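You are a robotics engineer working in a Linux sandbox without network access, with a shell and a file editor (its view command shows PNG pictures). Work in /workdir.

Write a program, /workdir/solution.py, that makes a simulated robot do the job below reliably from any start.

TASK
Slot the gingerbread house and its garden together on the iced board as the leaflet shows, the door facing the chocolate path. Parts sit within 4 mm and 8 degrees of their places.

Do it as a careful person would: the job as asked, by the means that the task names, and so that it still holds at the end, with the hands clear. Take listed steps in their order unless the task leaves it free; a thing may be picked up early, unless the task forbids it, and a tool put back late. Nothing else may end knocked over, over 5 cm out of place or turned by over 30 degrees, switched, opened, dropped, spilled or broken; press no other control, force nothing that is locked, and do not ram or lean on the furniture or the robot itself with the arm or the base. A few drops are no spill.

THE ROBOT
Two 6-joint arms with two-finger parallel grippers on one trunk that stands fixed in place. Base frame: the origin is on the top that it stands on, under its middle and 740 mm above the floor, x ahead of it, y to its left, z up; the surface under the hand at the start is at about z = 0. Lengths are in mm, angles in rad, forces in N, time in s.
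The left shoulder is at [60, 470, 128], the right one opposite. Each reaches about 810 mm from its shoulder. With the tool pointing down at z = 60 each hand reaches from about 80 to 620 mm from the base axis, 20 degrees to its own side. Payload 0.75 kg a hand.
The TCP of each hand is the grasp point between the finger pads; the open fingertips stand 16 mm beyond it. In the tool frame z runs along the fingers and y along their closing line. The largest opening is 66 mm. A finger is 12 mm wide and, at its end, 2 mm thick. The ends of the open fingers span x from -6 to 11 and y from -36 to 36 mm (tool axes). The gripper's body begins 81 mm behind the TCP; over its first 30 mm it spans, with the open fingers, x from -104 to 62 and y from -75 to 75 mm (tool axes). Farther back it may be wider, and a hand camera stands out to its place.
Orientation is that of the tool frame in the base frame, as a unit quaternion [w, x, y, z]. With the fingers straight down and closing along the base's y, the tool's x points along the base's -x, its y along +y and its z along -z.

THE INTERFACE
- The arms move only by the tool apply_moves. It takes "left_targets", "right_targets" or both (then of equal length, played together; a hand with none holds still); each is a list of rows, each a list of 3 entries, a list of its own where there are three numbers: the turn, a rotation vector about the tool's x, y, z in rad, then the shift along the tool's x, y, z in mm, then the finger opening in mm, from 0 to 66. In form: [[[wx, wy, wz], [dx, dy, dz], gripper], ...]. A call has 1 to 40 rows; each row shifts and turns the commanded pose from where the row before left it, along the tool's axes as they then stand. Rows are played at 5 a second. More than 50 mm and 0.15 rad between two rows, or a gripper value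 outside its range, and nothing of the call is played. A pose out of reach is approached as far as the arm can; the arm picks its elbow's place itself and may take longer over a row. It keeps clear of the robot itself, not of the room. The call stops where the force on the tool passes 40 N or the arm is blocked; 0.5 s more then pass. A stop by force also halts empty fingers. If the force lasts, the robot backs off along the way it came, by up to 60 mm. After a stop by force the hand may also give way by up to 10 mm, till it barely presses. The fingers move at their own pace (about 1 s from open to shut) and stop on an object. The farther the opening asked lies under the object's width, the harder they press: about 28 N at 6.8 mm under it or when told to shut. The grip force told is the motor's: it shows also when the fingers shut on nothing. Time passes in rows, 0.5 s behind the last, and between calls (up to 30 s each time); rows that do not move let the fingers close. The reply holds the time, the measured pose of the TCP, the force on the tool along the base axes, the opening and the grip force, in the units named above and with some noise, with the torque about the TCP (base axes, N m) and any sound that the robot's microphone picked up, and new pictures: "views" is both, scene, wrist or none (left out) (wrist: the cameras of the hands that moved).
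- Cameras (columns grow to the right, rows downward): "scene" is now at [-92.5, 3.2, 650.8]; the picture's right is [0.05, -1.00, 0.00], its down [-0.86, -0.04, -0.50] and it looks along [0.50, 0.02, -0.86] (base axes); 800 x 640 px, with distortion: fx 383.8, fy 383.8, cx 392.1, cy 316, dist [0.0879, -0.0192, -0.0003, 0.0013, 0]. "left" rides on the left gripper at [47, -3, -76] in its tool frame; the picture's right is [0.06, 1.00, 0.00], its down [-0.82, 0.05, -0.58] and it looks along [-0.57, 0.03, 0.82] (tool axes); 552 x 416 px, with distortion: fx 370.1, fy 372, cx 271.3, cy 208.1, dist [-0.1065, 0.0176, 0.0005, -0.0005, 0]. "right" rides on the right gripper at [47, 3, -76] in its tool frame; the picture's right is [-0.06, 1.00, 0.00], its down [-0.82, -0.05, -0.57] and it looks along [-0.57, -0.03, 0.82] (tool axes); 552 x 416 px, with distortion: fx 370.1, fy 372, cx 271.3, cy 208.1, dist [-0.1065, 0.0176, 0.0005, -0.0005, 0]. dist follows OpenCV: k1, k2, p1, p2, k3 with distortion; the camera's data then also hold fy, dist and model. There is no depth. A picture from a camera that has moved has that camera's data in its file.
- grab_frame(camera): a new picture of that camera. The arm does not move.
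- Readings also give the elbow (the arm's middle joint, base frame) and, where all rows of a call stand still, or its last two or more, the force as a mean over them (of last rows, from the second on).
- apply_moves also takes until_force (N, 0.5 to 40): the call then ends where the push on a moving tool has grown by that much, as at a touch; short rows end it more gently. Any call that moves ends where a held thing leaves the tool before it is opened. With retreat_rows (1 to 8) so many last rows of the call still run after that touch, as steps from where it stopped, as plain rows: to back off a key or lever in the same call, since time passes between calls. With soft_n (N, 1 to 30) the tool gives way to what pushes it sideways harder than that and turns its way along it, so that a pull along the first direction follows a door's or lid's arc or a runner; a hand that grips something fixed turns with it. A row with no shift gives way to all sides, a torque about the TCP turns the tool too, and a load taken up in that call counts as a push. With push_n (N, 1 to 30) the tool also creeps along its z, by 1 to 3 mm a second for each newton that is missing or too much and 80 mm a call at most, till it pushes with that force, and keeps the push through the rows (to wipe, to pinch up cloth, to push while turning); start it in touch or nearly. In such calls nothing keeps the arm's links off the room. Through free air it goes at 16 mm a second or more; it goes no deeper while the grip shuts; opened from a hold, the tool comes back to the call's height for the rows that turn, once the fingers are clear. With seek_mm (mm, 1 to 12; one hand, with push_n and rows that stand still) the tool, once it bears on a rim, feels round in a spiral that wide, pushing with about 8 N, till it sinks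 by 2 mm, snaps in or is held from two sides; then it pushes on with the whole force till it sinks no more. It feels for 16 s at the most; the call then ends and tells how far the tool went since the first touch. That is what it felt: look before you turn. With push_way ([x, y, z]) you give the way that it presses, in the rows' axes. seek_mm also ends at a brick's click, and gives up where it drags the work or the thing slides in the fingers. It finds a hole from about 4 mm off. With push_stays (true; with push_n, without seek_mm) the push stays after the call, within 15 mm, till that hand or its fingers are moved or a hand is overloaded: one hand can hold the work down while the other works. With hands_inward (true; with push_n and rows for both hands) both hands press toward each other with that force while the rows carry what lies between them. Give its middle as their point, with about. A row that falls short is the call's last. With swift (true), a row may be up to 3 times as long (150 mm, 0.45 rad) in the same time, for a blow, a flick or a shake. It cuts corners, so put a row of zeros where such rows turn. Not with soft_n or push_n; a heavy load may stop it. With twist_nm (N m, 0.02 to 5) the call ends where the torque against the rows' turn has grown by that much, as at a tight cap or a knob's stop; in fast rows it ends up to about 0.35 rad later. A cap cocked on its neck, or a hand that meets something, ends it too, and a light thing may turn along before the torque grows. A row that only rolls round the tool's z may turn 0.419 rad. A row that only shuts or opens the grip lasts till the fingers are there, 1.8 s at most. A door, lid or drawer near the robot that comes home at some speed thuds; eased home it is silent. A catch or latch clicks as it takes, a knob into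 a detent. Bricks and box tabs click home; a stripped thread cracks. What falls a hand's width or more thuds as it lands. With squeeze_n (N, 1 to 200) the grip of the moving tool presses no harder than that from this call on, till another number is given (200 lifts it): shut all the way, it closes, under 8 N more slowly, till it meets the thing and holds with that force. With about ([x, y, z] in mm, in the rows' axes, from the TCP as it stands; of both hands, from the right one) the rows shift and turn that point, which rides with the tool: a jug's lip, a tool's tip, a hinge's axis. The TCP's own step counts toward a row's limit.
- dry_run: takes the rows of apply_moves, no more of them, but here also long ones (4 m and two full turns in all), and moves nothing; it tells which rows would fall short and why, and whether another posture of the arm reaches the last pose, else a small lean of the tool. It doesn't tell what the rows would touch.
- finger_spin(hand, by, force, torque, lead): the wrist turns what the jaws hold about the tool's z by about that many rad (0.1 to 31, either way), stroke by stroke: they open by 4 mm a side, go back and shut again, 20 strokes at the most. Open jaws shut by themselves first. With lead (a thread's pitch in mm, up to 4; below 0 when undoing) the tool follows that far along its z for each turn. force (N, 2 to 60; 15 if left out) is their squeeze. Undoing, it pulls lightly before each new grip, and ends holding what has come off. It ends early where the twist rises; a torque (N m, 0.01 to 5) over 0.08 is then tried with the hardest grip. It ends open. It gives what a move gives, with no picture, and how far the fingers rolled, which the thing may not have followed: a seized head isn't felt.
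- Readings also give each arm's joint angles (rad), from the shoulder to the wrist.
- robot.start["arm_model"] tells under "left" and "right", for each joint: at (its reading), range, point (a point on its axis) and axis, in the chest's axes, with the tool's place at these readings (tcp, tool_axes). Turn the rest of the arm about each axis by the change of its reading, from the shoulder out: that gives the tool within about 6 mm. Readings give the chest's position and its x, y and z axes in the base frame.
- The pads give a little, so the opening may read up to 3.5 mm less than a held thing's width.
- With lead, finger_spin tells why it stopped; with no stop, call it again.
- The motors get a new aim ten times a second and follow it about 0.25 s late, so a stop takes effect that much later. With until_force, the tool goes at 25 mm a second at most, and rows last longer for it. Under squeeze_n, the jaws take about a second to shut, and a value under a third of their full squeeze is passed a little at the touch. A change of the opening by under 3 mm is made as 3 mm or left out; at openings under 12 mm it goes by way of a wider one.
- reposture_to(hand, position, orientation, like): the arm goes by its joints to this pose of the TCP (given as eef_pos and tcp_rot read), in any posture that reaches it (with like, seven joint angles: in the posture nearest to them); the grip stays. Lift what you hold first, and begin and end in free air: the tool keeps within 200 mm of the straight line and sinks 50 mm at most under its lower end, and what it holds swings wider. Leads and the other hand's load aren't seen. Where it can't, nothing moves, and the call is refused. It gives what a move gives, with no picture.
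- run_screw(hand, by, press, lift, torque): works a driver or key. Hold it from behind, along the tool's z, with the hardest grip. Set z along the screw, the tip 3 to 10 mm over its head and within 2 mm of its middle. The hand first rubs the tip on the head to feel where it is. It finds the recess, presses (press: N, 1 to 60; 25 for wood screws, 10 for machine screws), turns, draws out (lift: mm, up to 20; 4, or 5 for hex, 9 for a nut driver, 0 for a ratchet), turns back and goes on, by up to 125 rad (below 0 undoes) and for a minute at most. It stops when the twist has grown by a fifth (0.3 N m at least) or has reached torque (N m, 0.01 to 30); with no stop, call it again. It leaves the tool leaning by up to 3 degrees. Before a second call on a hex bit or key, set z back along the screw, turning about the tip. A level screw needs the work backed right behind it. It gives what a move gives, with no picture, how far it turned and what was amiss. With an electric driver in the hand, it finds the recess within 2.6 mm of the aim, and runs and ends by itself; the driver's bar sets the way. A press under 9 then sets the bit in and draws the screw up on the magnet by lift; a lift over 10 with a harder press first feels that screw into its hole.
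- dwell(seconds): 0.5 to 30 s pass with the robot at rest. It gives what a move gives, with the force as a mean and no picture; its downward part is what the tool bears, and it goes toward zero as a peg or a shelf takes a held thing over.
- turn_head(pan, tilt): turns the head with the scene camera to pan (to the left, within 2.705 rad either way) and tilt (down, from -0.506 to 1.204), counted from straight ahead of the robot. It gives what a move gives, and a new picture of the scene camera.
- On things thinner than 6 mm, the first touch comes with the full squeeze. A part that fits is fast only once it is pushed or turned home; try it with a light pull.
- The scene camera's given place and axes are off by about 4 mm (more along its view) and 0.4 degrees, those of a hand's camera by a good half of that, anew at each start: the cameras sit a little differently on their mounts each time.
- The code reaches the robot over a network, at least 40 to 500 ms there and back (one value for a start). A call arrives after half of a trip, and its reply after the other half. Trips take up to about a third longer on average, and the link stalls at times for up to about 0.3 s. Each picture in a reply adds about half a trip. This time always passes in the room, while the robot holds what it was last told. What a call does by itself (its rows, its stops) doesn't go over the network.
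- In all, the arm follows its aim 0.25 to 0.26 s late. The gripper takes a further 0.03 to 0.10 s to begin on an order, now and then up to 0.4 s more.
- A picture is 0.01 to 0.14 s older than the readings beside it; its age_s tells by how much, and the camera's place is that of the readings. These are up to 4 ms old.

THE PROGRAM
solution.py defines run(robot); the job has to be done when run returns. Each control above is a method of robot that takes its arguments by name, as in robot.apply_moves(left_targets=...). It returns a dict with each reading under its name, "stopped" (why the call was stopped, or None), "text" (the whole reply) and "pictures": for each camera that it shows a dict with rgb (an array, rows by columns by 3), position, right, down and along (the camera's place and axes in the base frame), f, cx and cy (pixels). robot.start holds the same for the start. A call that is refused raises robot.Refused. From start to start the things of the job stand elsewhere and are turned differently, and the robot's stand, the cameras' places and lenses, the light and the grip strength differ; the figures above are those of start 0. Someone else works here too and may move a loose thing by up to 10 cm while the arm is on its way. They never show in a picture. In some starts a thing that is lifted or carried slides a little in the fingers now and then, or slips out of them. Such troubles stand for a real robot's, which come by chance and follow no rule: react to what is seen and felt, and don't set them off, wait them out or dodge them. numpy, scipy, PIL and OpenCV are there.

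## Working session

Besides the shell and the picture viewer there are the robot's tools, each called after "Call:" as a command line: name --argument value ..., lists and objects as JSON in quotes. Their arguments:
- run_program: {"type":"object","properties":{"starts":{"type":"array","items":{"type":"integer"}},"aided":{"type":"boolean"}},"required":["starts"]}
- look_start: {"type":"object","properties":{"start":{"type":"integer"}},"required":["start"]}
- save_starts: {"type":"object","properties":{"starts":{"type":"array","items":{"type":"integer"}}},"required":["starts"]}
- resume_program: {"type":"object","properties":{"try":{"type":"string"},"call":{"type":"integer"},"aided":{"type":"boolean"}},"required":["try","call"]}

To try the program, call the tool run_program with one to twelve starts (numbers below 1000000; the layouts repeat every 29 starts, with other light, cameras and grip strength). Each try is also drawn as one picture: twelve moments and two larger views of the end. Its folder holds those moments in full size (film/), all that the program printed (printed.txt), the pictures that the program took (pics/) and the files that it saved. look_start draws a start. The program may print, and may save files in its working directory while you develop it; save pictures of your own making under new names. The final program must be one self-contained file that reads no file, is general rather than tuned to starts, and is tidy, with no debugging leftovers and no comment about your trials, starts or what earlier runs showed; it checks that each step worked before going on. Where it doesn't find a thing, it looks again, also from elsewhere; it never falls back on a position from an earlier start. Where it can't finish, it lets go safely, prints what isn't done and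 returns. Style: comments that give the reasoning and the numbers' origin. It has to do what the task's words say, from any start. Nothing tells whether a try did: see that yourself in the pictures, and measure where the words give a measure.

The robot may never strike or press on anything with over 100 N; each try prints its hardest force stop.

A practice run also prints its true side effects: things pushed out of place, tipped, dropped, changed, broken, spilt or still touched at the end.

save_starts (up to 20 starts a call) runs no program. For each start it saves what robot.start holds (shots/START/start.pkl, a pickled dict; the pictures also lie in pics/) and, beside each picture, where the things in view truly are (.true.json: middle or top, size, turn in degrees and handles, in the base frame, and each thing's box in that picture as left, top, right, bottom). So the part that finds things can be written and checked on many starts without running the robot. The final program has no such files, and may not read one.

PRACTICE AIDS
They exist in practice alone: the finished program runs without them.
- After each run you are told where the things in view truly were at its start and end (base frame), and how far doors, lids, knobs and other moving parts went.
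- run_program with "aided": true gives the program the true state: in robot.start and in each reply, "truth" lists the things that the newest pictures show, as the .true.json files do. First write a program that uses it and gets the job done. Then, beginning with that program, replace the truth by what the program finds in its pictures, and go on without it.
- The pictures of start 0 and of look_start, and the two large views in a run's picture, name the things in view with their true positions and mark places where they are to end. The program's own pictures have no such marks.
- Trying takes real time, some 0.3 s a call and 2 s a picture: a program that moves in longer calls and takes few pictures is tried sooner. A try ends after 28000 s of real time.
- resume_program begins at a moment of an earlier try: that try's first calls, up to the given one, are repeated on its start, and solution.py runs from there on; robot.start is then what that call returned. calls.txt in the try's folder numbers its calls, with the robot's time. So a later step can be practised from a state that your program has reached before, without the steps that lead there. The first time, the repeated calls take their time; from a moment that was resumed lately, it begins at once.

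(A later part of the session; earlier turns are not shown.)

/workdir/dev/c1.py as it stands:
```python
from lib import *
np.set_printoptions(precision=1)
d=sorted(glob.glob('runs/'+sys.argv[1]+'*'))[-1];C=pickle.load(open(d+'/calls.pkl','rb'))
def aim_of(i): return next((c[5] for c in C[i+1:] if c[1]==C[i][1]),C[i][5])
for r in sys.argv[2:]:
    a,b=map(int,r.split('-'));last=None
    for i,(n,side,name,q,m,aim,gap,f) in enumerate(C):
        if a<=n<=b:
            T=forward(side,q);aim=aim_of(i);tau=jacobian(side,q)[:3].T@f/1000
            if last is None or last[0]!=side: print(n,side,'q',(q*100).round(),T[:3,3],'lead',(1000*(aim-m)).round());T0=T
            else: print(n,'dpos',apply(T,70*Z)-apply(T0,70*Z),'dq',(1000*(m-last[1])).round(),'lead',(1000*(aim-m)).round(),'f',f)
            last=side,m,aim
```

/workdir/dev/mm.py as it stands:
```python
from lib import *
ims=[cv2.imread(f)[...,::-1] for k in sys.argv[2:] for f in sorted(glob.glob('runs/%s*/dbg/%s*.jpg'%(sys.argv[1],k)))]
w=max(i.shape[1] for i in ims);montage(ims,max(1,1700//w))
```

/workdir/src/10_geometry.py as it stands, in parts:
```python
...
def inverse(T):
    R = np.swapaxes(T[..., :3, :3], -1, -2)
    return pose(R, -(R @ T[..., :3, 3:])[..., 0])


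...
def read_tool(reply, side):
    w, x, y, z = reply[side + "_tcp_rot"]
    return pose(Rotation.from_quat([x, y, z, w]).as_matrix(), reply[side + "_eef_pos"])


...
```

```bash
cd /workdir; W=170 ./pl | sed 's/  */ /g' | grep -v ' fitting \| find ' | head -150
```

```text
restored /workdir/runs/022_start21/state_0248.pkl
 249 473 166s overview
 249 473 167s route door gable left 1.3 [ 0. 0. 98.] w8 z[-0.4 0. -0.9] b36 1s
 249 473 167s TAKE left door gable [ 0. 0. 98.] w8 z[-0.4 0. -0.9] b36
 251 481 169s pin door gable True 0.94/36 moved [ 0.2 0.2 -0.3] [-0.2 -0.4 0.1] est-true [ 3.8 -4.8 -0.8] tilt 0/0 yaw -84/-84
 264 494 173s shut left 7.1
 271 500 178s overview
 271 500 178s route door gable left -2.5 [ 0. -1. 98.] w8 z[-0.4 -0. -0.9] b36 0s
 271 500 178s INSERT left door gable [ 0. -5. 26.]
 277 521 190s pin door gable True moved [ 0.5 -3.7 -2.2] [-1.2 -0.5 0.3] est-true [-0.4 -1.8 -0.9] tilt 1/1 yaw -88/92
 277 521 190s measured 0.71/53 0.70/177 0.77/130 board 0.98/68 0.93/62 0.99/26 off goal [ 0.9 0.3 94.9] [-0.5 -0.2 0.3] miss 95.0 1.1 cams 0.3 1.9 0.8
 301 547 209s pin door gable True moved [ 0.3 0.2 -0.1] [-0.3 -0.1 0.5] est-true [-0.2 -0.9 -1.6] tilt 0/1 yaw -88/92
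 301 547 209s measured 0.47/24 0.70/110 board 0.99/47 0.97/101 off goal [-0.1 0.4 -0.1] [-0.1 0.4 0.9] miss 1.3 1.8 cams 0.3 1.1
 313 559 215s pin door gable True moved [-0.1 0.2 -1. ] [-0.2 -0.3 -1.2] est-true [-0.4 -0.7 -1.5] tilt 0/0 yaw -89/91
 313 559 215s measured 0.76/19 0.76/119 board 0.99/57 0.97/101 off goal [ 0.3 0.4 -0.9] [-0.4 -0.1 0.3] miss 1.7 0.8 cams 0.6 1.2
 314 560 216s overview
 314 560 218s route roof panel right 6.8 [50. 0. 17.] w20 z[ 0. 0. -1.] b30 [84. 0. 0.] 3s
 314 560 219s route roof panel right 3.8 [50. 0. 20.] w20 z[ 0.7 -0.4 -0.5] b30 0s
 314 560 219s TAKE right roof panel [50. 0. 20.] w20 z[ 0.7 -0.4 -0.5] b30
 317 573 223s pin roof panel True 0.68/254 moved [ 1.9 -0.3 2.2] [-0.6 -0.5 0.8] est-true [-0.7 -2.2 -0.5] tilt 1/0 yaw 0/0
 329 585 227s shut right 18.7
 338 593 232s overview
 338 593 232s route roof panel right -1.1 [51. -0. 20.] w20 z[ 0.7 -0.4 -0.5] b30 0s
 338 593 232s INSERT right roof panel [ -0.8 35. 142.4]
 346 618 247s pin roof panel True moved [-1. -0.8 0.3] [-1.1 -0.8 0.8] est-true [-0. -2.3 -1.3] tilt 38/37 yaw 90/90
 346 618 247s measured 0.46/100 0.81/282 0.81/331 board 0.00/0 0.96/56 0.95/66 off goal [-2. 17. 15.7] [-2.2 -0.5 1.6] miss 23.5 2.3 cams 1.1 0.9 0.7
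 366 638 262s pin roof panel True moved [-0.2 0.3 1.7] [-3.6 -0.3 0.5] est-true [-0.3 -1.7 -0.7] tilt 40/38 yaw 89/89
 366 638 262s measured 0.36/69 0.81/300 board 0.00/0 0.97/65 off goal [0.2 0.1 1.9] [-3.6 -0.8 0.9] miss 2.1 3.8 cams 0.5 0.9
 380 651 268s pin roof panel True moved [ 0.2 -1. -1.1] [ 3.8 0.9 -0.1] est-true [-0.1 -2.9 -0.7] tilt 36/36 yaw 90/90
 380 651 268s measured 0.65/326 0.77/470 board 0.87/4 0.97/65 off goal [ 1. -0.6 0. ] [ 0.2 -0.1 0.7] miss 2.0 0.8 cams 1.4 0.6
 381 653 269s overview
 381 653 270s route roof panel right 2.0 [50. 0. 17.] w20 z[ 0. 0. -1.] b30 0s
 381 653 270s TAKE right roof panel [50. 0. 17.] w20 z[ 0. 0. -1.] b30
 383 659 272s pin roof panel True 0.76/274 moved [ 0. -0.2 0.8] [-0.5 0.2 0.1] est-true [-2.1 -3.2 -2.7] tilt 0/0 yaw -0/0
 394 670 276s shut right 19.0
 403 678 281s overview
 403 678 281s route roof panel right -2.4 [50. -0. 18.] w20 z[ 0. 0. -1.] b30 0s
 403 678 281s INSERT right roof panel [ 0.8 35. 142.4]
 409 692 292s pin roof panel True moved [-0.1 -0.2 1.5] [ 1.1 -0.1 -0.2] est-true [-0.2 -1.5 0.6] tilt 37/36 yaw -91/-90
 409 692 292s measured 0.62/189 0.79/419 0.82/473 board 0.68/15 0.96/94 0.96/82 off goal [ -0.2 -23.5 24.2] [ 0.3 -0.3 -0.2] miss 33.4 1.4 cams 2.6 1.2 0.4
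 427 710 309s pin roof panel True moved [ 0.1 -0.2 0. ] [0.5 0.7 0.3] est-true [-0.3 -2.1 -0.3] tilt 36/35 yaw -90/-89
 427 710 309s measured 0.65/183 0.79/453 board 0.07/4 0.99/73 off goal [ 1.2 -0.3 -0.2] [-0.2 -0.3 0.8] miss 2.5 0.5 cams 2.6 0.5
 438 721 317s pin roof panel True moved [-0.7 -0.2 -0. ] [ 0.1 0.5 -0.3] est-true [-0.1 -1.8 -0.5] tilt 36/36 yaw -90/-90
 438 721 317s measured 0.80/249 0.81/512 board 0.71/20 0.98/76 off goal [ 1. -1.3 -1.8] [-0.4 0. 0.6] miss 3.0 0.7 cams 1.4 0.7
 439 723 318s overview doo 0.36/105
Trying again: no chimney can be brought to its place.
 439 723 318s RECOVER
 442 732 323s overview doo 0.38/105
Trying again: no chimney can be brought to its place.
 442 732 323s RECOVER
 443 734 325s overview doo 0.39/105
Trying again: no chimney can be brought to its place.
 443 734 325s RECOVER
 444 735 327s overview doo 0.39/105
Trying again: no chimney can be brought to its place.
 444 735 327s RECOVER
 445 737 329s overview doo 0.39/105
 446 739 331s overview doo 0.39/105
 446 739 331s route tree left 1.3 [ 0. 0. 76.] w8 z[-0.4 0. -0.9] b36 1s
 446 739 332s route tree left 1.3 [ 0. 0. 76.] w8 z[ 0.4 -0. -0.9] b36 0s
 446 739 332s TAKE left tree [ 0. 0. 76.] w8 z[ 0.4 -0. -0.9] b36
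 449 747 335s pin tree True 0.87/27 moved [-0.3 -0.7 0.3] [ 0.5 0.4 -0.9] est-true [ 2. -1.6 -0.2] tilt 1/0 yaw -85/-84
 466 763 341s shut left 7.5
 474 770 348s overview doo 0.38/105
 474 770 348s route tree left -2.5 [ 1. -1. 75.] w8 z[ 0.4 -0. -0.9] b36 0s
 474 770 348s INSERT left tree [-116. 60. 14.]
 482 794 366s pin tree True moved [-0.3 -1.1 -1.1] [-0.4 -0.2 0.9] est-true [ 1. -1.6 0.2] tilt 0/1 yaw -88/-88
 482 794 367s measured 0.73/15 0.88/128 0.85/138 board 0.99/33 0.96/42 0.98/32 off goal [-1.1 0.6 30.4] [-0.3 -0.2 1.7] miss 30.5 1.7 cams 0.4 0.8 1.7
 495 806 378s pin tree True moved [-0.3 0.1 0.2] [-0.1 0.3 -0.1] est-true [ 1.1 -1.8 -0.3] tilt 0/1 yaw -89/-89
 495 806 378s measured 0.69/18 0.79/123 board 0.77/4 0.97/39 off goal [-0.4 0.2 0.2] [-0.4 0.1 0.5] miss 0.7 0.6 cams 0.5 1.4
 506 818 384s pin tree True moved [ 0. -0.5 -0.2] [ 0.3 0.6 -0.6] est-true [ 1.1 -2.2 -0.5] tilt 1/0 yaw -90/-89
 506 818 384s measured 0.87/19 0.72/147 board 0.98/40 0.97/37 off goal [-1.1 -0.4 0. ] [-0.6 0.7 -1.3] miss 1.1 1.6 cams 0.4 1.3
 507 819 385s overview doo 0.28/23
 507 819 386s route tree left 3.1 [ 0. 0. 76.] w8 z[ 0.7 -0. -0.7] b30 [358.6 46.7 246.1] [ 0. 0. 11.] w8 z[-0.5 0. 0.9] b36 1s
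 507 819 386s TAKE left tree [ 0. 0. 76.] w8 z[ 0.7 -0. -0.7] b30
 509 825 389s pin tree True 0.71/28 moved [-0.4 0.5 0. ] [-0.2 0.6 0.7] est-true [ 1.8 0.3 -0.5] tilt 1/0 yaw -83/-84
 520 835 393s shut left 7.8
 528 842 398s overview
 528 842 398s route tree left 2.4 [-0. 0. 76.] w8 z[ 0.7 0. -0.7] b30 [238.5 -37.4 244.9] [ 0. 0. 11.] w8 z[-0. 0. 1.] b30 0s
 531 860 408s TAKE right tree [ 0. 0. 11.] w8 z[-0. 0. 1.] b30
 536 875 418s pin tree True 0.65/46 0.74/43 moved [ 1. -1.1 0.5] [-1. 0.8 8. ] est-true [-0.3 1.4 1.7] tilt 87/85 yaw -53/-60
 550 890 428s !! right None ['heard: crash'] [-0.1, 1.8, -1.1]
 550 890 428s shut right 8.8
 561 900 437s overview doo 0.37/105
 561 900 438s route tree right 2.5 [-0. 1. 11.] w8 z[-0. 0. 1.] b30 [156.7 11.2 174.7] [ 0. 0. 76.] w8 z[ 1. -0. -0.3] b30 0s
 565 926 452s TAKE left tree [ 0. 0. 76.] w8 z[ 1. -0. -0.3] b30
 568 934 457s pin tree False 0.00/28 0.09/45 moved [ 0. -0. 0.] [-0. -0. 0.] est-true [-231.3 -106.5 109.2] tilt 91/0 yaw -160/-89
Trying again: the tree is not where it was.
 568 934 457s RECOVER
 572 950 467s overview doo 0.37/105
 572 950 467s identify at [284. -24.5 15. ]
 577 963 476s identify at [255.7 -42.5 15. ]
 581 973 485s identify at [276.2 -96.4 15. ]
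 585 989 496s identify at [503.5 103.4 15. ]
 589 1002 505s identify at [567.1 75.1 15. ]
 593 1014 513s identify at [ 234. -208.5 15. ]
 599 1036 530s route tree right 2.5 [ 0. 1. 11.] w8 z[-0. 0. 1.] b30 [156.7 11.2 174.7] [ 0. 0. 76.] w8 z[ 1. -0. -0.3] b30 1s
 601 1052 537s TAKE left tree [ 0. 0. 76.] w8 z[ 1. -0. -0.3] b30
 605 1061 543s pin tree False 0.00/27 0.16/46 moved [ 0. -0. 0.] [-0. 0. -0.] est-true [-232.5 -104.7 107.7] tilt 91/0 yaw -159/-89
Trying again: the tree is not where it was.
 605 1061 543s RECOVER
 609 1078 552s overview doo 0.39/105
 609 1078 553s route tree right 2.5 [ 0. 1. 11.] w8 z[-0. 0. 1.] b30 [156.7 11.2 174.7] [ 0. 0. 76.] w8 z[ 1. -0. -0.3] b30 0s
 610 1086 557s TAKE left tree [ 0. 0. 76.] w8 z[ 1. -0. -0.3] b30
 613 1094 561s pin tree False 0.00/28 0.15/46 moved [ 0. -0. 0.] [-0. -0. 0.] est-true [-232.5 -105.1 108.8] tilt 91/0 yaw -160/-89
Trying again: the tree is not where it was.
 613 1094 561s RECOVER
 617 1110 570s overview doo 0.38/105
 617 1110 570s route tree right 2.5 [ 0. 1. 11.] w8 z[-0. 0. 1.] b30 [156.7 11.2 174.7] [ 0. 0. 76.] w8 z[ 1. -0. -0.3] b30 0s
 618 1118 574s TAKE left tree [ 0. 0. 76.] w8 z[ 1. -0. -0.3] b30
 621 1126 579s pin tree False 0.00/28 0.15/46 moved [ 0. -0. 0.] [-0. -0. -0.] est-true [-233. -104.8 107.4] tilt 91/0 yaw -160/-89
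Trying again: the tree is not where it was.
 621 1126 579s RECOVER
 625 1142 587s overview doo 0.38/105
 626 1144 589s overview doo 0.37/105
 626 1144 589s route tree right 5.9 [ 0. 1. 10.] w8 z[-0. 0. 1.] b30 [392.5 -47.3 216.2] [ 0. 0. 76.] w8 z[-0. 0. -1.] b42 0s
 627 1152 593s TAKE left tree [ 0. 0. 76.] w8 z[-0. 0. -1.] b42
 630 1160 597s pin tree False 0.06/36 0.15/46 moved [-0. -0. 0.] [ 0. 0. -0.] est-true [ 21.9 -160.2 152.1] tilt 88/0 yaw 176/-89
Trying again: the tree is not where it was.
 630 1160 597s RECOVER
 634 1175 605s overview doo 0.38/105
 634 1175 606s route tree right 5.9 [ 0. 1. 11.] w8 z[-0. -0. 1.] b30 [392.5 -47.3 216.2] [ 0. 0. 76.] w8 z[-0. 0. -1.] b42 0s
 635 1184 609s TAKE left tree [ 0. 0. 76.] w8 z[-0. 0. -1.] b42
 638 1191 613s pin tree False 0.05/36 0.12/42 moved [ 0. -0. -0.] [-0. 0. 0.] est-true [ 21.4 -160.4 152.7] tilt 88/0 yaw 176/-89
Trying again: the tree is not where it was.
 638 1191 613s RECOVER
 642 1207 623s overview doo 0.37/105
 642 1207 623s route tree right 5.9 [-0. -1. 11.] w8 z[-0. -0. 1.] b30 [392.5 -47.3 216.2] [ 0. 0. 76.] w8 z[-0. 0. -1.] b42 0s
 643 1216 627s TAKE left tree [ 0. 0. 76.] w8 z[-0. 0. -1.] b42
 646 1223 631s pin tree False 0.16/32 0.10/46 moved [ 0. -0. 0.] [ 0. 0. -0.] est-true [ 22. -160.8 152.6] tilt 88/0 yaw 176/-89
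Trying again: the tree is not where it was.
 646 1223 631s RECOVER
 650 1239 639s overview doo 0.38/105
 650 1239 640s route tree right 5.9 [-0. -1. 11.] w8 z[ 0. -0. 1.] b30 [392.5 -47.3 216.2] [ 0. 0. 76.] w8 z[-0. 0. -1.] b42 0s
 651 1247 643s TAKE left tree [ 0. 0. 76.] w8 z[-0. 0. -1.] b42
 654 1254 647s pin tree False 0.06/33 0.10/46 moved [ 0. -0. 0.] [-0. 0. 0.] est-true [ 21.8 -160.7 151.4] tilt 88/0 yaw 176/-89
Trying again: the tree is not where it was.
 654 1254 647s RECOVER
 658 1270 656s overview doo 0.37/105
 659 1272 657s overview doo 0.37/105
 659 1272 658s route tree right 6.2 [-1. -1. 11.] w8 z[ 0. -0. 1.] b30 [392.5 -47.3 216.2] [ 0. 0. 76.] w8 z[-0.1 0. -1. ] b42 0s
 660 1280 661s TAKE left tree [ 0. 0. 76.] w8 z[-0.1 0. -1. ] b42
 663 1288 665s pin tree False 0.02/25 0.08/43 moved [-0. -0. 0.] [-0. 0. 0.] est-true [ 22.2 -162.2 151. ] tilt 88/0 yaw 176/-89
Trying again: the tree is not where it was.
 663 1288 665s RECOVER
 667 1304 673s overview doo 0.37/105
 667 1304 673s route tree right 6.2 [-1. -1. 11.] w8 z[ 0. -0. 1.] b30 [392.5 -47.3 216.2] [ 0. 0. 76.] w8 z[-0.1 0. -1. ] b42 0s
 668 1313 677s TAKE left tree [ 0. 0. 76.] w8 z[-0.1 0. -1. ] b42
 671 1321 682s pin tree True 0.55/16 0.60/25 moved [-18.4 -6.4 -9. ] [ 3. -9.7 8.9] est-true [ 1.4 -165.4 146.8] tilt 85/0 yaw -176/-89
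 686 1336 689s shut left 0.0
```

```bash
cd /workdir && ./py dev/mm.py 023 0536 0568; ./py dev/c1.py 023 536-553 | sed 's/  */ /g'; ls runs/023_start21/film
```

```text
536 left q [ -73. 29. 177. -177. 117. 62.] [310.4 6.9 250.8] lead [ -0. -21. -6. -3. -0. 3.]
537 right q [ 159. -2. 233. -207. 117. -236.] [213.3 -73.4 240. ] lead [ -4. -34. -3. -6. -10. -5.]
538 dpos [-0.6 0.4 1.2] dq [-0. -5. -0. -1. -6. 4.] lead [ 4. -26. -18. 1. 6. -4.] f [1.7, 1.9, -4.3]
539 dpos [-0.5 0. 2.7] dq [ 1. -1. -1. 1. 4. 2.] lead [ -1. -28. -17. -1. -3. -2.] f [-0.4, -0.6, -5.5]
540 dpos [7.3 5.8 4.9] dq [-32. 8. -19. -27. -30. 1.] lead [ 0. 3. -20. 0. 1. -12.] f [-0.6, -8.5, 0.7]
541 dpos [13.8 10.1 5. ] dq [-20. 15. -20. -11. -13. -0.] lead [ -3. -0. -19. -8. -7. -2.] f [-1.9, -8.9, 1.3]
542 dpos [13.2 11. 5.1] dq [ 1. 2. -2. -0. 0. 2.] lead [ 3. 0. -20. -0. -0. -4.] f [0.5, -7.2, -0.4]
543 dpos [16.8 13.3 5.2] dq [-14. 4. -7. -12. -14. 7.] lead [ 0. 4. -23. -1. 0. -9.] f [-1.9, -8.0, 0.5]
544 dpos [21.3 18.1 5.4] dq [-15. 12. -18. -11. -14. 1.] lead [ -3. 2. -21. -5. -2. -3.] f [-1.8, -8.6, 0.9]
545 dpos [25.6 20.7 5.4] dq [-13. 9. -12. -8. -9. 0.] lead [ -1. 0. -20. -5. -3. -2.] f [-1.7, -9.2, 1.2]
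546 dpos [28.1 23.1 6.4] dq [ -8. 3. -10. -5. -10. 1.] lead [ -0. 2. -20. -5. 1. -3.] f [-2.3, -8.9, 0.5]
547 dpos [29.5 24.1 6.6] dq [-4. 3. -4. -4. -3. 1.] lead [ -1. 3. -21. -4. -2. -3.] f [-3.4, -8.3, 0.7]
548 dpos [30.7 25.3 6.7] dq [-4. 4. -5. -3. -3. -1.] lead [ -2. 3. -21. -5. -2. -1.] f [-2.3, -9.8, 0.8]
549 dpos [32.2 26.4 6.4] dq [-4. 4. -4. -3. -3. 1.] lead [ -2. 2. -21. -5. -3. -3.] f [-1.6, -9.7, 1.0]
550 dpos [32.1 26.9 5.9] dq [ 0. 2. -1. -1. -0. 2.] lead [ 1. -14. -10. 0. 1. -4.] f [-0.1, 1.8, -1.1]
551 left q [ -73. 29. 177. -177. 117. 61.] [309.6 7.2 250.6] lead [ 1. -20. -6. -4. 1. 4.]
552 dpos [ 2.4 9.1 -1.1] dq [ 21. -12. 19. 12. 16. -1.] lead [ 5. -39. 0. 1. 8. 1.] f [7.2, -8.5, -3.0]
553 dpos [ 5.7 18.2 -0.5] dq [ 22. -12. 16. 9. 18. 1.] lead [ 4. -40. 0. 3. 8. -1.] f [7.6, -7.8, -2.3]
00_0s.png
01_124s.png
02_500s.png
03_733s.png
04_1001s.png
05_1239s.png
06_1430s.png
07_1525s.png
08_1684s.png
09_1783s.png
10_1922s.png
11_1957s.png
```

View /workdir/tmp/m.png

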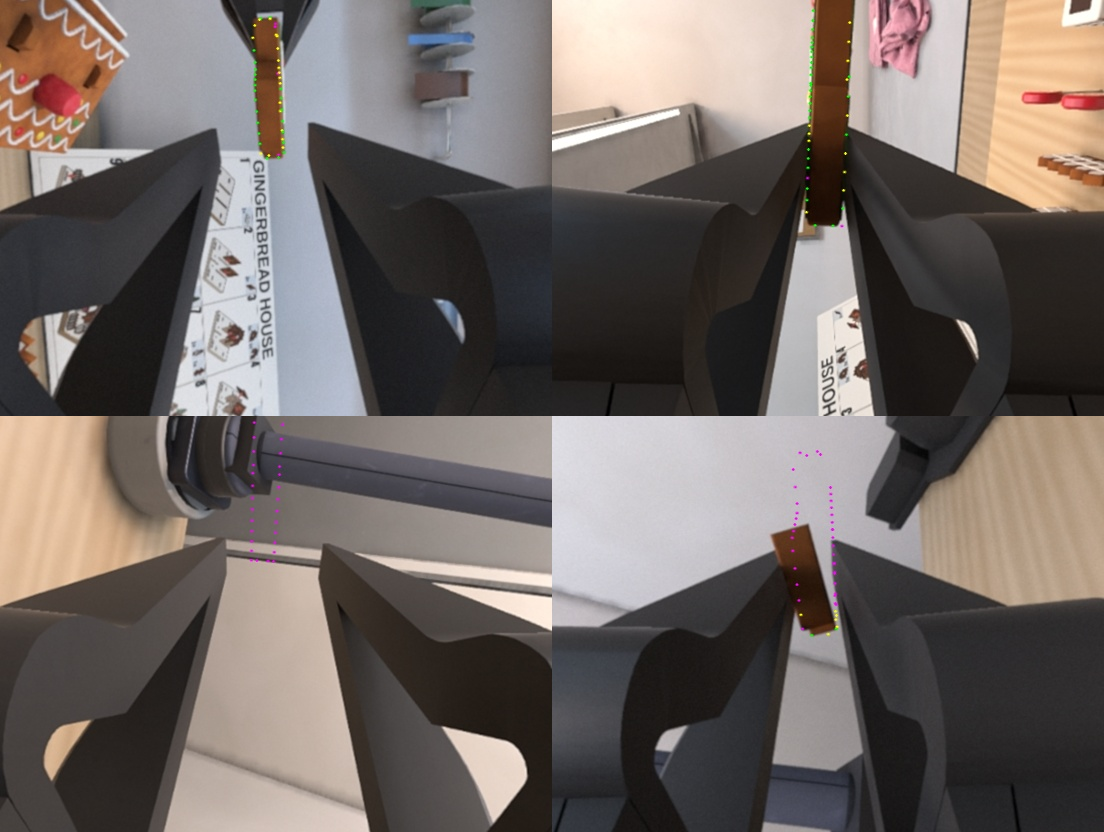

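```bash
cd /workdir && grep -l crash runs/*/printed.txt; for d in $(grep -l crash runs/0[01]*/printed.txt); do echo == $d; grep -v '^$' $d | grep -B4 -A1 crash | cut -c1-200 | head -24; done; sed -n '548,551p' runs/023_start21/calls.txt
```

```text
runs/011_start21/printed.txt
runs/023_start21/printed.txt
== runs/011_start21/printed.txt
117  right t 253.3 cmd [ 124.9 -145.7   76.4] err [ 1.6 -0.6 -6.8] [-1.3 -0.3  0.4] None [2.9, 9.3, -1.8] 7.5
118 sq right t 255.2 cmd [ 124.9 -145.7   76.4] err [ 1.4 -0.9 -6.9] [-1.3 -0.3  0.4] None [2.3, 8.6, -2.1] 7.5
SQ biscuit fence 9 8.9 7.5 []
119 sq right t 256.5 cmd [ 124.9 -145.7   76.4] err [ 1.2 -0.6 -7. ] [-1.1 -0.3  0.3] stopped in row 2 (right hand): the held thing left the tool; the commanded pose is now the measured one [1.0, 2.6,
SQ biscuit fence 12 0.2 0.0 ['heard: crash']
120  right t 259.1 cmd [ 126.1 -146.3   69.4] err [-0.  -0.2 -0.3] [-0.  0.  0.] None [0.4, 2.8, 1.6] 50.0
548 886.3 s apply_moves
549 887.1 s apply_moves
550 889.7 s apply_moves
551 891.7 s apply_moves
```

```bash
cd /workdir && for d in runs/0[01]*/printed.txt; do grep -H '^SQ' $d | cut -c6-120; done | head -50; grep -n "SQ" -B8 -A4 runs/011_start21/solution.py | cut -c1-200 | head -50
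```

```text
011_start21/printed.txt:SQ biscuit tree 9 19.6 7.1 []
011_start21/printed.txt:SQ biscuit tree 12 20.0 7.1 []
011_start21/printed.txt:SQ biscuit tree 15 20.1 7.1 []
011_start21/printed.txt:SQ biscuit tree 18 20.0 7.1 []
011_start21/printed.txt:SQ biscuit tree 21 20.1 7.1 []
011_start21/printed.txt:SQ biscuit tree 24 20.1 7.1 []
011_start21/printed.txt:SQ biscuit tree 200 19.8 7.1 []
011_start21/printed.txt:SQ drop []
011_start21/printed.txt:SQ biscuit snowman 9 19.4 7.5 []
011_start21/printed.txt:SQ biscuit snowman 12 19.0 7.5 []
011_start21/printed.txt:SQ biscuit snowman 15 18.7 7.5 []
011_start21/printed.txt:SQ biscuit snowman 18 19.4 7.5 []
011_start21/printed.txt:SQ biscuit snowman 21 19.6 7.5 []
011_start21/printed.txt:SQ biscuit snowman 24 19.4 7.5 []
011_start21/printed.txt:SQ biscuit snowman 200 19.3 7.5 []
011_start21/printed.txt:SQ drop []
011_start21/printed.txt:SQ gingerbread man 9 9.3 7.5 []
011_start21/printed.txt:SQ gingerbread man 12 19.9 6.5 []
011_start21/printed.txt:SQ gingerbread man 15 19.3 6.5 []
011_start21/printed.txt:SQ gingerbread man 18 19.5 6.5 []
011_start21/printed.txt:SQ gingerbread man 21 19.6 6.5 []
011_start21/printed.txt:SQ gingerbread man 24 19.3 6.5 []
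011_start21/printed.txt:SQ gingerbread man 200 19.6 6.5 []
011_start21/printed.txt:SQ drop []
011_start21/printed.txt:SQ biscuit fence 9 8.9 7.5 []
011_start21/printed.txt:SQ biscuit fence 12 0.2 0.0 ['heard: crash']
011_start21/printed.txt:SQ drop []
011_start21/printed.txt:SQ lollipop 9 10.0 7.8 []
011_start21/printed.txt:SQ lollipop 12 18.5 7.5 []
011_start21/printed.txt:SQ lollipop 15 19.2 7.5 []
011_start21/printed.txt:SQ lollipop 18 19.1 7.5 []
011_start21/printed.txt:SQ lollipop 21 20.9 7.1 []
011_start21/printed.txt:SQ lollipop 24 21.3 7.1 []
011_start21/printed.txt:SQ lollipop 200 20.9 7.1 []
011_start21/printed.txt:SQ drop []
011_start21/printed.txt:SQ gingerbread chimney 9 7.4 26.5 []
011_start21/printed.txt:SQ gingerbread chimney 12 11.8 26.2 []
011_start21/printed.txt:SQ gingerbread chimney 15 14.6 25.8 []
011_start21/printed.txt:SQ gingerbread chimney 18 14.2 25.8 []
011_start21/printed.txt:SQ gingerbread chimney 21 19.2 25.5 []
011_start21/printed.txt:SQ gingerbread chimney 24 21.6 24.5 []
011_start21/printed.txt:SQ gingerbread chimney 200 22.2 24.5 []
011_start21/printed.txt:SQ drop []
011_start21/printed.txt:SQ gingerbread roof panel 9 8.1 19.4 []
011_start21/printed.txt:SQ gingerbread roof panel 12 12.0 19.4 []
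011_start21/printed.txt:SQ gingerbread roof panel 15 15.0 19.4 []
011_start21/printed.txt:SQ gingerbread roof panel 18 14.9 19.4 []
011_start21/printed.txt:SQ gingerbread roof panel 21 18.5 18.7 []
011_start21/printed.txt:SQ gingerbread roof panel 24 24.1 16.7 []
011_start21/printed.txt:SQ gingerbread roof panel 200 23.1 16.3 []
20-        a.to(T_(Rg,[*c[:2],230]),g=g);a.to(T_(Rg,c+[0,0,40]));a.servo(T_(Rg,c+[0,0,40]));a.to(T_(Rg,c),joint=False,step=10);a.servo(T_(Rg,c))
21-        o=a.go(a.p,a.R,g=0,still=8,views='wrist',tag='grasp_'+t['name'],squeeze_n=6)
22-        a.to(T_(Rg,c+[0,0,30]),joint=False,step=8);a.to(T_(Rg,[*c[:2],255]),joint=False)
23-    def stairs(a,t,sg,k):
24-        a.to(T_(DOWN,[200,sg*130,230]));a.to(T_(DOWN,[130+k*8,sg*150,t['size'][2]+25]))
25-        for n in (9,12,15,18,21,24,200):
26-            o=a.go(a.p,a.R,g=0,still=5,squeeze_n=n,tag='sq')
27-            h=[x for x in o['text'].split('\n') if 'heard' in x]
28:            print('SQ',t['name'],n,o[a.side+'_finger_force'],o[a.side+'_finger_gap'],h)
29-            if h: break
30:        o=a.go(a.p,a.R,g=50,still=6);print('SQ drop',[x for x in o['text'].split('\n') if 'heard' in x])
31-        a.to(T_(DOWN,[200,sg*130,230]))
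32-    def named(n): return [t for t in th if t['name'].endswith(n)]
33-    R.to(T_(Rz(90)@Ry(-58)@DOWN,[280,-120,230]))
34-    L.to(T_(Rz(-90)@DOWN,[280,200,230]))
```

```bash
cd /workdir && cat > dev/xh.py <<'EOF'

import pickle
def run(robot):
    def show(tag,r):
        print(tag,r['t'],*[(s[0],r[s+'_finger_gap'],r[s+'_finger_force'],r[s+'_ft_force'],r[s+'_eef_pos']) for s in ('left','right')],r['stopped'],[l for l in r['text'].split('\n') if 'heard' in l])
    def rows(side,g,n,**k):
        r=robot.apply_moves(**{side+'_targets':[[[0,0,0],[0,0,0],g]]*n},**k);show((side,g,n),r);return r
    show('start',robot.start)
    #EXP
    print('\n'*3000)
EOF
xh(){ cat src/10*.py > solution.py; sed "s/#EXP/$1/" dev/xh.py >> solution.py; }; declare -f xh > dev/xh.sh
xh "rows('right',18,2,views='wrist');rows('right',13,3,squeeze_n=3,views='wrist');rows('right',0,2,squeeze_n=3);[rows('right',0,2) for i in range(4)];rows('right',0,1,views='wrist')"
```

```text
(no output)
```

Call:
resume_program --try "runs/023_start21" --call 549

```text
start 21: the program ran to its end; ended at 896 s after 8 calls; force stops 0; side effects: gb tree is still touched; picture: runs/024_start21/film.png
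truly, at the start (base frame, mm): iced house board middle [314.0, 43.0, 13.0], turned -89.0 degrees; gingerbread side wall middle [320.0, 396.0, 54.0], turned -84.0 degrees; door gable middle [370.0, 402.0, 67.0], turned -84.0 degrees; gingerbread roof panel middle [265.0, -325.0, 32.0], turned 0.0 degrees; biscuit tree middle [433.0, 288.0, 56.0], turned -84.0 degrees; biscuit fence middle [415.0, -197.0, 33.0], turned -90.0 degrees; lollipop middle [310.0, -169.0, 45.0], turned -90.0 degrees; gingerbread side wall middle [270.0, 391.0, 54.0], turned -84.0 degrees; window gable middle [419.0, 408.0, 67.0], turned -84.0 degrees; gingerbread roof panel middle [385.0, -325.0, 32.0], turned 0.0 degrees; biscuit tree middle [383.0, 283.0, 56.0], turned -84.0 degrees; biscuit fence middle [365.0, -197.0, 33.0], turned -90.0 degrees; lollipop middle [310.0, -222.0, 45.0], turned -90.0 degrees; gingerbread chimney middle [245.0, -195.0, 41.0], turned -90.0 degrees; gingerbread man middle [333.0, 277.0, 54.0], turned -84.0 degrees; biscuit snowman middle [284.0, 272.0, 54.0], turned -84.0 degrees
truly, at the end (base frame, mm): iced house board middle [314.0, 43.0, 13.0], turned -89.0 degrees; gingerbread side wall middle [350.0, -2.0, 60.0], turned -179.0 degrees; door gable middle [310.0, 43.0, 85.0], turned 91.0 degrees; gingerbread roof panel middle [350.0, 90.0, 127.0], turned 90.0 degrees; biscuit tree middle [372.0, 160.0, 62.0], turned -89.0 degrees; biscuit fence middle [415.0, -197.0, 33.0], turned -90.0 degrees; gingerbread side wall middle [349.0, 88.0, 60.0], turned -179.0 degrees; window gable middle [390.0, 44.0, 85.0], turned -89.0 degrees; gingerbread roof panel middle [351.0, -3.0, 127.0], turned -90.0 degrees; biscuit tree middle [280.0, -16.0, 248.0],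 turned -60.0 degrees; biscuit fence middle [365.0, -197.0, 33.0], turned -90.0 degrees; lollipop middle [310.0, -222.0, 45.0], turned -90.0 degrees; gingerbread chimney middle [245.0, -195.0, 41.0], turned -90.0 degrees; gingerbread man middle [333.0, 277.0, 54.0], turned -84.0 degrees; biscuit snowman middle [284.0, 272.0, 54.0], turned -84.0 degrees; roof rack middle [325.0, -277.0, 9.0], turned -90.0 degrees
```

```bash
cd /workdir; ./pl
```

```text
start 887.1 ('l', 7.8, 8.2, [1.7, -1.0, -1.5], [314.1, 11.5, 257.8]) ('r', 24.1, 0.1, [-2.3, -9.1, 1.0], [252.5, -55.8, 235.6]) None []
('right', 18, 2) 888.2 ('l', 7.8, 8.3, [1.8, -1.3, -0.9], [314.1, 11.5, 257.9]) ('r', 18.0, 0.1, [-1.6, -9.0, 1.1], [252.4, -54.9, 234.6]) None []
('right', 13, 3) 889.8 ('l', 7.8, 8.1, [1.8, -0.5, -1.1], [314.1, 11.5, 257.9]) ('r', 13.9, 0.0, [-1.4, -6.6, 0.4], [252.5, -54.5, 235.2]) None []
('right', 0, 2) 891.3 ('l', 7.8, 7.4, [1.3, -0.3, -1.4], [314.2, 11.6, 258.0]) ('r', 7.8, 9.0, [-1.6, -6.7, 1.8], [252.7, -54.3, 235.4]) None []
('right', 0, 2) 892.4 ('l', 7.8, 8.0, [2.1, -0.8, -0.2], [314.3, 11.7, 258.1]) ('r', 7.8, 9.2, [-1.4, -7.1, 1.3], [252.8, -54.2, 235.6]) None []
('right', 0, 2) 893.4 ('l', 7.8, 8.1, [1.5, -1.0, 0.0], [314.4, 11.8, 258.1]) ('r', 7.8, 9.2, [-2.1, -6.4, 1.1], [252.9, -54.1, 235.7]) None []
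('right', 0, 2) 894.4 ('l', 7.8, 7.9, [1.7, -0.1, -1.0], [314.4, 11.8, 258.2]) ('r', 7.8, 9.6, [-1.5, -6.1, 1.7], [252.9, -54.1, 235.6]) None []
('right', 0, 2) 895.5 ('l', 7.8, 8.1, [1.2, 0.4, -1.1], [314.5, 11.9, 258.3]) ('r', 7.8, 8.6, [-2.1, -6.1, 1.6], [253.0, -54.0, 235.6]) None []
('right', 0, 1) 896.3 ('l', 7.8, 7.6, [1.8, 1.0, -0.2], [314.6, 11.9, 258.3]) ('r', 7.8, 8.9, [-1.1, -6.3, 1.4], [253.1, -54.0, 235.7]) None []
```

```bash
cd /workdir && source dev/xh.sh; xh "rows('right',0,7,squeeze_n=6);rows('right',0,2)"
```

```text
(no output)
```

Call:
resume_program --try "runs/023_start21" --call 549

```text
start 21: the program ran to its end; ended at 891 s after 2 calls; force stops 0; side effects: gb tree broken; bit~0/0 is still touched; bit~0/1 is still touched; bit~0/4 is still touched; picture: runs/025_start21/film.png
truly, at the start (base frame, mm): iced house board middle [314.0, 43.0, 13.0], turned -89.0 degrees; gingerbread side wall middle [320.0, 396.0, 54.0], turned -84.0 degrees; door gable middle [370.0, 402.0, 67.0], turned -84.0 degrees; gingerbread roof panel middle [265.0, -325.0, 32.0], turned 0.0 degrees; biscuit tree middle [433.0, 288.0, 56.0], turned -84.0 degrees; biscuit fence middle [415.0, -197.0, 33.0], turned -90.0 degrees; lollipop middle [310.0, -169.0, 45.0], turned -90.0 degrees; gingerbread side wall middle [270.0, 391.0, 54.0], turned -84.0 degrees; window gable middle [419.0, 408.0, 67.0], turned -84.0 degrees; gingerbread roof panel middle [385.0, -325.0, 32.0], turned 0.0 degrees; biscuit tree middle [383.0, 283.0, 56.0], turned -84.0 degrees; biscuit fence middle [365.0, -197.0, 33.0], turned -90.0 degrees; lollipop middle [310.0, -222.0, 45.0], turned -90.0 degrees; gingerbread chimney middle [245.0, -195.0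, 41.0], turned -90.0 degrees; gingerbread man middle [333.0, 277.0, 54.0], turned -84.0 degrees; biscuit snowman middle [284.0, 272.0, 54.0], turned -84.0 degrees
truly, at the end (base frame, mm): iced house board middle [314.0, 43.0, 13.0], turned -89.0 degrees; gingerbread side wall middle [350.0, -2.0, 60.0], turned -179.0 degrees; door gable middle [310.0, 43.0, 85.0], turned 91.0 degrees; gingerbread roof panel middle [350.0, 90.0, 127.0], turned 90.0 degrees; biscuit tree middle [372.0, 160.0, 62.0], turned -89.0 degrees; biscuit fence middle [415.0, -197.0, 33.0], turned -90.0 degrees; lollipop middle [310.0, -169.0, 45.0], turned -90.0 degrees; gingerbread side wall middle [349.0, 88.0, 60.0], turned -179.0 degrees; window gable middle [390.0, 44.0, 85.0], turned -89.0 degrees; gingerbread roof panel middle [351.0, -3.0, 127.0], turned -90.0 degrees; biscuit tree middle [-14613.0, 9068.0, -60736.0], turned -60.0 degrees; biscuit fence middle [365.0, -197.0, 33.0], turned -90.0 degrees; lollipop middle [310.0, -222.0, 45.0], turned -90.0 degrees; gingerbread chimney middle [245.0, -195.0, 41.0], turned -90.0 degrees; gingerbread man middle [333.0, 277.0, 54.0], turned -84.0 degrees; biscuit snowman middle [284.0, 272.0, 54.0], turned -84.0 degrees
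```

```bash
cd /workdir; ./pl; source dev/xh.sh; xh "rows('right',0,7,squeeze_n=3);rows('right',0,2)"
```

```text
start 887.1 ('l', 7.8, 8.2, [1.7, -1.0, -1.5], [314.1, 11.5, 257.8]) ('r', 24.1, 0.1, [-2.3, -9.1, 1.0], [252.5, -55.8, 235.6]) None []
('right', 0, 7) 890.2 ('l', 10.9, 6.4, [1.0, -1.7, 0.1], [314.1, 11.6, 257.9]) ('r', 8.8, 5.6, [-1.8, -7.0, -0.3], [252.5, -54.3, 235.3]) None ['heard: crash']
('right', 0, 2) 891.2 ('l', 10.9, 6.4, [1.5, -2.1, -0.4], [314.1, 11.6, 257.9]) ('r', 8.8, 5.9, [-1.7, -6.0, -0.3], [252.6, -54.1, 235.5]) None []
```

Call:
resume_program --try "runs/023_start21" --call 549

```text
start 21: the program ran to its end; ended at 891 s after 2 calls; force stops 0; side effects: gb tree is still touched; picture: runs/026_start21/film.png
truly, at the start (base frame, mm): iced house board middle [314.0, 43.0, 13.0], turned -89.0 degrees; gingerbread side wall middle [320.0, 396.0, 54.0], turned -84.0 degrees; door gable middle [370.0, 402.0, 67.0], turned -84.0 degrees; gingerbread roof panel middle [265.0, -325.0, 32.0], turned 0.0 degrees; biscuit tree middle [433.0, 288.0, 56.0], turned -84.0 degrees; biscuit fence middle [415.0, -197.0, 33.0], turned -90.0 degrees; lollipop middle [310.0, -169.0, 45.0], turned -90.0 degrees; gingerbread side wall middle [270.0, 391.0, 54.0], turned -84.0 degrees; window gable middle [419.0, 408.0, 67.0], turned -84.0 degrees; gingerbread roof panel middle [385.0, -325.0, 32.0], turned 0.0 degrees; biscuit tree middle [383.0, 283.0, 56.0], turned -84.0 degrees; biscuit fence middle [365.0, -197.0, 33.0], turned -90.0 degrees; lollipop middle [310.0, -222.0, 45.0], turned -90.0 degrees; gingerbread chimney middle [245.0, -195.0, 41.0], turned -90.0 degrees; gingerbread man middle [333.0, 277.0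, 54.0], turned -84.0 degrees; biscuit snowman middle [284.0, 272.0, 54.0], turned -84.0 degrees
truly, at the end (base frame, mm): iced house board middle [314.0, 43.0, 13.0], turned -89.0 degrees; gingerbread side wall middle [350.0, -2.0, 60.0], turned -179.0 degrees; door gable middle [310.0, 43.0, 85.0], turned 91.0 degrees; gingerbread roof panel middle [350.0, 90.0, 127.0], turned 90.0 degrees; biscuit tree middle [372.0, 160.0, 62.0], turned -89.0 degrees; biscuit fence middle [415.0, -197.0, 33.0], turned -90.0 degrees; lollipop middle [310.0, -169.0, 45.0], turned -90.0 degrees; gingerbread side wall middle [349.0, 88.0, 60.0], turned -179.0 degrees; window gable middle [390.0, 44.0, 85.0], turned -89.0 degrees; gingerbread roof panel middle [351.0, -3.0, 127.0], turned -90.0 degrees; biscuit tree middle [280.0, -17.0, 248.0], turned -60.0 degrees; biscuit fence middle [365.0, -197.0, 33.0], turned -90.0 degrees; lollipop middle [310.0, -222.0, 45.0], turned -90.0 degrees; gingerbread chimney middle [245.0, -195.0, 41.0], turned -90.0 degrees; gingerbread man middle [333.0, 277.0, 54.0], turned -84.0 degrees; biscuit snowman middle [284.0, 272.0, 54.0], turned -84.0 degrees
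```

```bash
cd /workdir; ./pl
```

```text
start 887.1 ('l', 7.8, 8.2, [1.7, -1.0, -1.5], [314.1, 11.5, 257.8]) ('r', 24.1, 0.1, [-2.3, -9.1, 1.0], [252.5, -55.8, 235.6]) None []
('right', 0, 7) 890.2 ('l', 7.8, 8.1, [1.8, -0.3, -1.2], [314.3, 11.7, 258.0]) ('r', 7.8, 4.9, [-1.5, -7.5, 0.5], [252.6, -54.2, 235.4]) None []
('right', 0, 2) 891.2 ('l', 7.8, 7.7, [1.4, -0.9, -0.8], [314.4, 11.8, 258.1]) ('r', 7.8, 4.7, [-1.4, -6.1, 0.8], [252.7, -54.1, 235.5]) None []
```

```bash
cd /workdir && cat > dev/xh2.py <<'EOF'

def run(robot):
    def rows(side,g,n,d=(0,0,0),w=(0,0,0),**k):
        return robot.apply_moves(**{side+'_targets':[[list(w),list(d),g]]+[[[0,0,0],[0,0,0],g]]*(n-1)},**k)
    def cycle(sq,g=20):
        r=rows('right',0,7,squeeze_n=sq);bad='heard' in r['text']
        print('%.1f/%.1f'%(r['left_finger_force'],r['right_finger_force']),'CRASH'*bad,end=' ')
        if bad: print('\n'*3000);return True
        rows('right',g,5)
    y0=inverse(read_tool(robot.start,'right'));rows('right',20,3)
    for sq,dy,n in PLAN:
        r=rows('right',20,3,(0,dy,0));print('\nsq',sq,'at',(y0@read_tool(r,'right'))[:3,3].round(1),end=': ')
        for i in range(n):
            if cycle(sq): return
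    print('\n'*3000)
EOF
cat src/10*.py dev/xh2.py > solution.py; echo "PLAN=[(2,0,6),(3,0,6),(2,4,4),(3,0,4),(2,-12,4),(3,0,4),(4,8,8),(5,0,8)]" >> solution.py
```

```text
(no output)
```

Call:
resume_program --try "runs/023_start21" --call 549

```text
start 21: the program ran to its end; ended at 893 s after 3 calls; force stops 0; side effects: gb tree broken; bit~0/0 is still touched; bit~0/1 is still touched; picture: runs/027_start21/film.png
truly, at the start (base frame, mm): iced house board middle [314.0, 43.0, 13.0], turned -89.0 degrees; gingerbread side wall middle [320.0, 396.0, 54.0], turned -84.0 degrees; door gable middle [370.0, 402.0, 67.0], turned -84.0 degrees; gingerbread roof panel middle [265.0, -325.0, 32.0], turned 0.0 degrees; biscuit tree middle [433.0, 288.0, 56.0], turned -84.0 degrees; biscuit fence middle [415.0, -197.0, 33.0], turned -90.0 degrees; lollipop middle [310.0, -169.0, 45.0], turned -90.0 degrees; gingerbread side wall middle [270.0, 391.0, 54.0], turned -84.0 degrees; window gable middle [419.0, 408.0, 67.0], turned -84.0 degrees; gingerbread roof panel middle [385.0, -325.0, 32.0], turned 0.0 degrees; biscuit tree middle [383.0, 283.0, 56.0], turned -84.0 degrees; biscuit fence middle [365.0, -197.0, 33.0], turned -90.0 degrees; lollipop middle [310.0, -222.0, 45.0], turned -90.0 degrees; gingerbread chimney middle [245.0, -195.0, 41.0], turned -90.0 degrees; gingerbread man middle [333.0, 277.0, 54.0], turned -84.0 degrees; biscuit snowman middle [284.0, 272.0, 54.0], turned -84.0 degrees
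truly, at the end (base frame, mm): iced house board middle [314.0, 43.0, 13.0], turned -89.0 degrees; gingerbread side wall middle [350.0, -2.0, 60.0], turned -179.0 degrees; door gable middle [310.0, 43.0, 85.0], turned 91.0 degrees; gingerbread roof panel middle [350.0, 90.0, 127.0], turned 90.0 degrees; biscuit tree middle [372.0, 160.0, 62.0], turned -89.0 degrees; biscuit fence middle [415.0, -197.0, 33.0], turned -90.0 degrees; lollipop middle [310.0, -169.0, 45.0], turned -90.0 degrees; gingerbread side wall middle [349.0, 88.0, 60.0], turned -179.0 degrees; window gable middle [390.0, 44.0, 85.0], turned -89.0 degrees; gingerbread roof panel middle [351.0, -3.0, 127.0], turned -90.0 degrees; biscuit tree middle [-14613.0, 9068.0, -60736.0], turned -60.0 degrees; biscuit fence middle [365.0, -197.0, 33.0], turned -90.0 degrees; lollipop middle [310.0, -222.0, 45.0], turned -90.0 degrees; gingerbread chimney middle [245.0, -195.0, 41.0], turned -90.0 degrees; gingerbread man middle [333.0, 277.0, 54.0], turned -84.0 degrees; biscuit snowman middle [284.0, 272.0, 54.0], turned -84.0 degrees
```

```bash
cd /workdir; ./pl
```

```text
sq 2 at [ 0.8 -0.4  0.6]: 5.9/4.2 CRASH 
```

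```bash
cd /workdir && cat > dev/xh3.py <<'EOF'

def run(robot):
    def rows(side,g,n,d=(0,0,0),w=(0,0,0),**k):
        return robot.apply_moves(**{side+'_targets':[[list(w),list(d),g]]+[[[0,0,0],[0,0,0],g]]*(n-1)},**k)
    y0=inverse(read_tool(robot.start,'right'));l0=inverse(read_tool(robot.start,'left'))
    for i in range(16):
        r=rows('right',24,1,(0,2,0));bad='heard' in r['text']
        print((y0@read_tool(r,'right'))[:3,3].round(1),(l0@read_tool(r,'left'))[:3,3].round(1),r['left_finger_gap'],r['left_finger_force'],r['left_ft_force'],r['right_ft_force'],r['stopped'],'CRASH'*bad)
        if bad or r['stopped']: break
    rows('right',24,1,views='both');rows('left',0,1,views='wrist')
    print('\n'*3000)
EOF
cat src/10*.py dev/xh3.py > solution.py
```

```text
(no output)
```

Call:
resume_program --try "runs/023_start21" --call 549

```text
start 21: the program ran to its end; ended at 902 s after 18 calls; force stops 0; side effects: gb tree is still touched; picture: runs/028_start21/film.png
truly, at the start (base frame, mm): iced house board middle [314.0, 43.0, 13.0], turned -89.0 degrees; gingerbread side wall middle [320.0, 396.0, 54.0], turned -84.0 degrees; door gable middle [370.0, 402.0, 67.0], turned -84.0 degrees; gingerbread roof panel middle [265.0, -325.0, 32.0], turned 0.0 degrees; biscuit tree middle [433.0, 288.0, 56.0], turned -84.0 degrees; biscuit fence middle [415.0, -197.0, 33.0], turned -90.0 degrees; lollipop middle [310.0, -169.0, 45.0], turned -90.0 degrees; gingerbread side wall middle [270.0, 391.0, 54.0], turned -84.0 degrees; window gable middle [419.0, 408.0, 67.0], turned -84.0 degrees; gingerbread roof panel middle [385.0, -325.0, 32.0], turned 0.0 degrees; biscuit tree middle [383.0, 283.0, 56.0], turned -84.0 degrees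; biscuit fence middle [365.0, -197.0, 33.0], turned -90.0 degrees; lollipop middle [310.0, -222.0, 45.0], turned -90.0 degrees; gingerbread chimney middle [245.0, -195.0, 41.0], turned -90.0 degrees; gingerbread man middle [333.0, 277.0, 54.0], turned -84.0 degrees; biscuit snowman middle [284.0, 272.0, 54.0], turned -84.0 degrees
truly, at the end (base frame, mm): iced house board middle [314.0, 43.0, 13.0], turned -89.0 degrees; gingerbread side wall middle [350.0, -2.0, 60.0], turned -179.0 degrees; door gable middle [310.0, 43.0, 85.0], turned 91.0 degrees; gingerbread roof panel middle [350.0, 90.0, 127.0], turned 90.0 degrees; biscuit tree middle [372.0, 160.0, 62.0], turned -89.0 degrees; biscuit fence middle [415.0, -197.0, 33.0], turned -90.0 degrees; lollipop middle [310.0, -169.0, 45.0], turned -90.0 degrees; gingerbread side wall middle [349.0, 88.0, 60.0], turned -179.0 degrees; window gable middle [390.0, 44.0, 85.0], turned -89.0 degrees; gingerbread roof panel middle [351.0, -3.0, 127.0], turned -90.0 degrees; biscuit tree middle [279.0, -17.0, 251.0], turned -60.0 degrees; biscuit fence middle [365.0, -197.0, 33.0], turned -90.0 degrees; lollipop middle [310.0, -222.0, 45.0], turned -90.0 degrees; gingerbread chimney middle [245.0, -195.0, 41.0], turned -90.0 degrees; gingerbread man middle [333.0, 277.0, 54.0], turned -84.0 degrees; biscuit snowman middle [284.0, 272.0, 54.0], turned -84.0 degrees
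```

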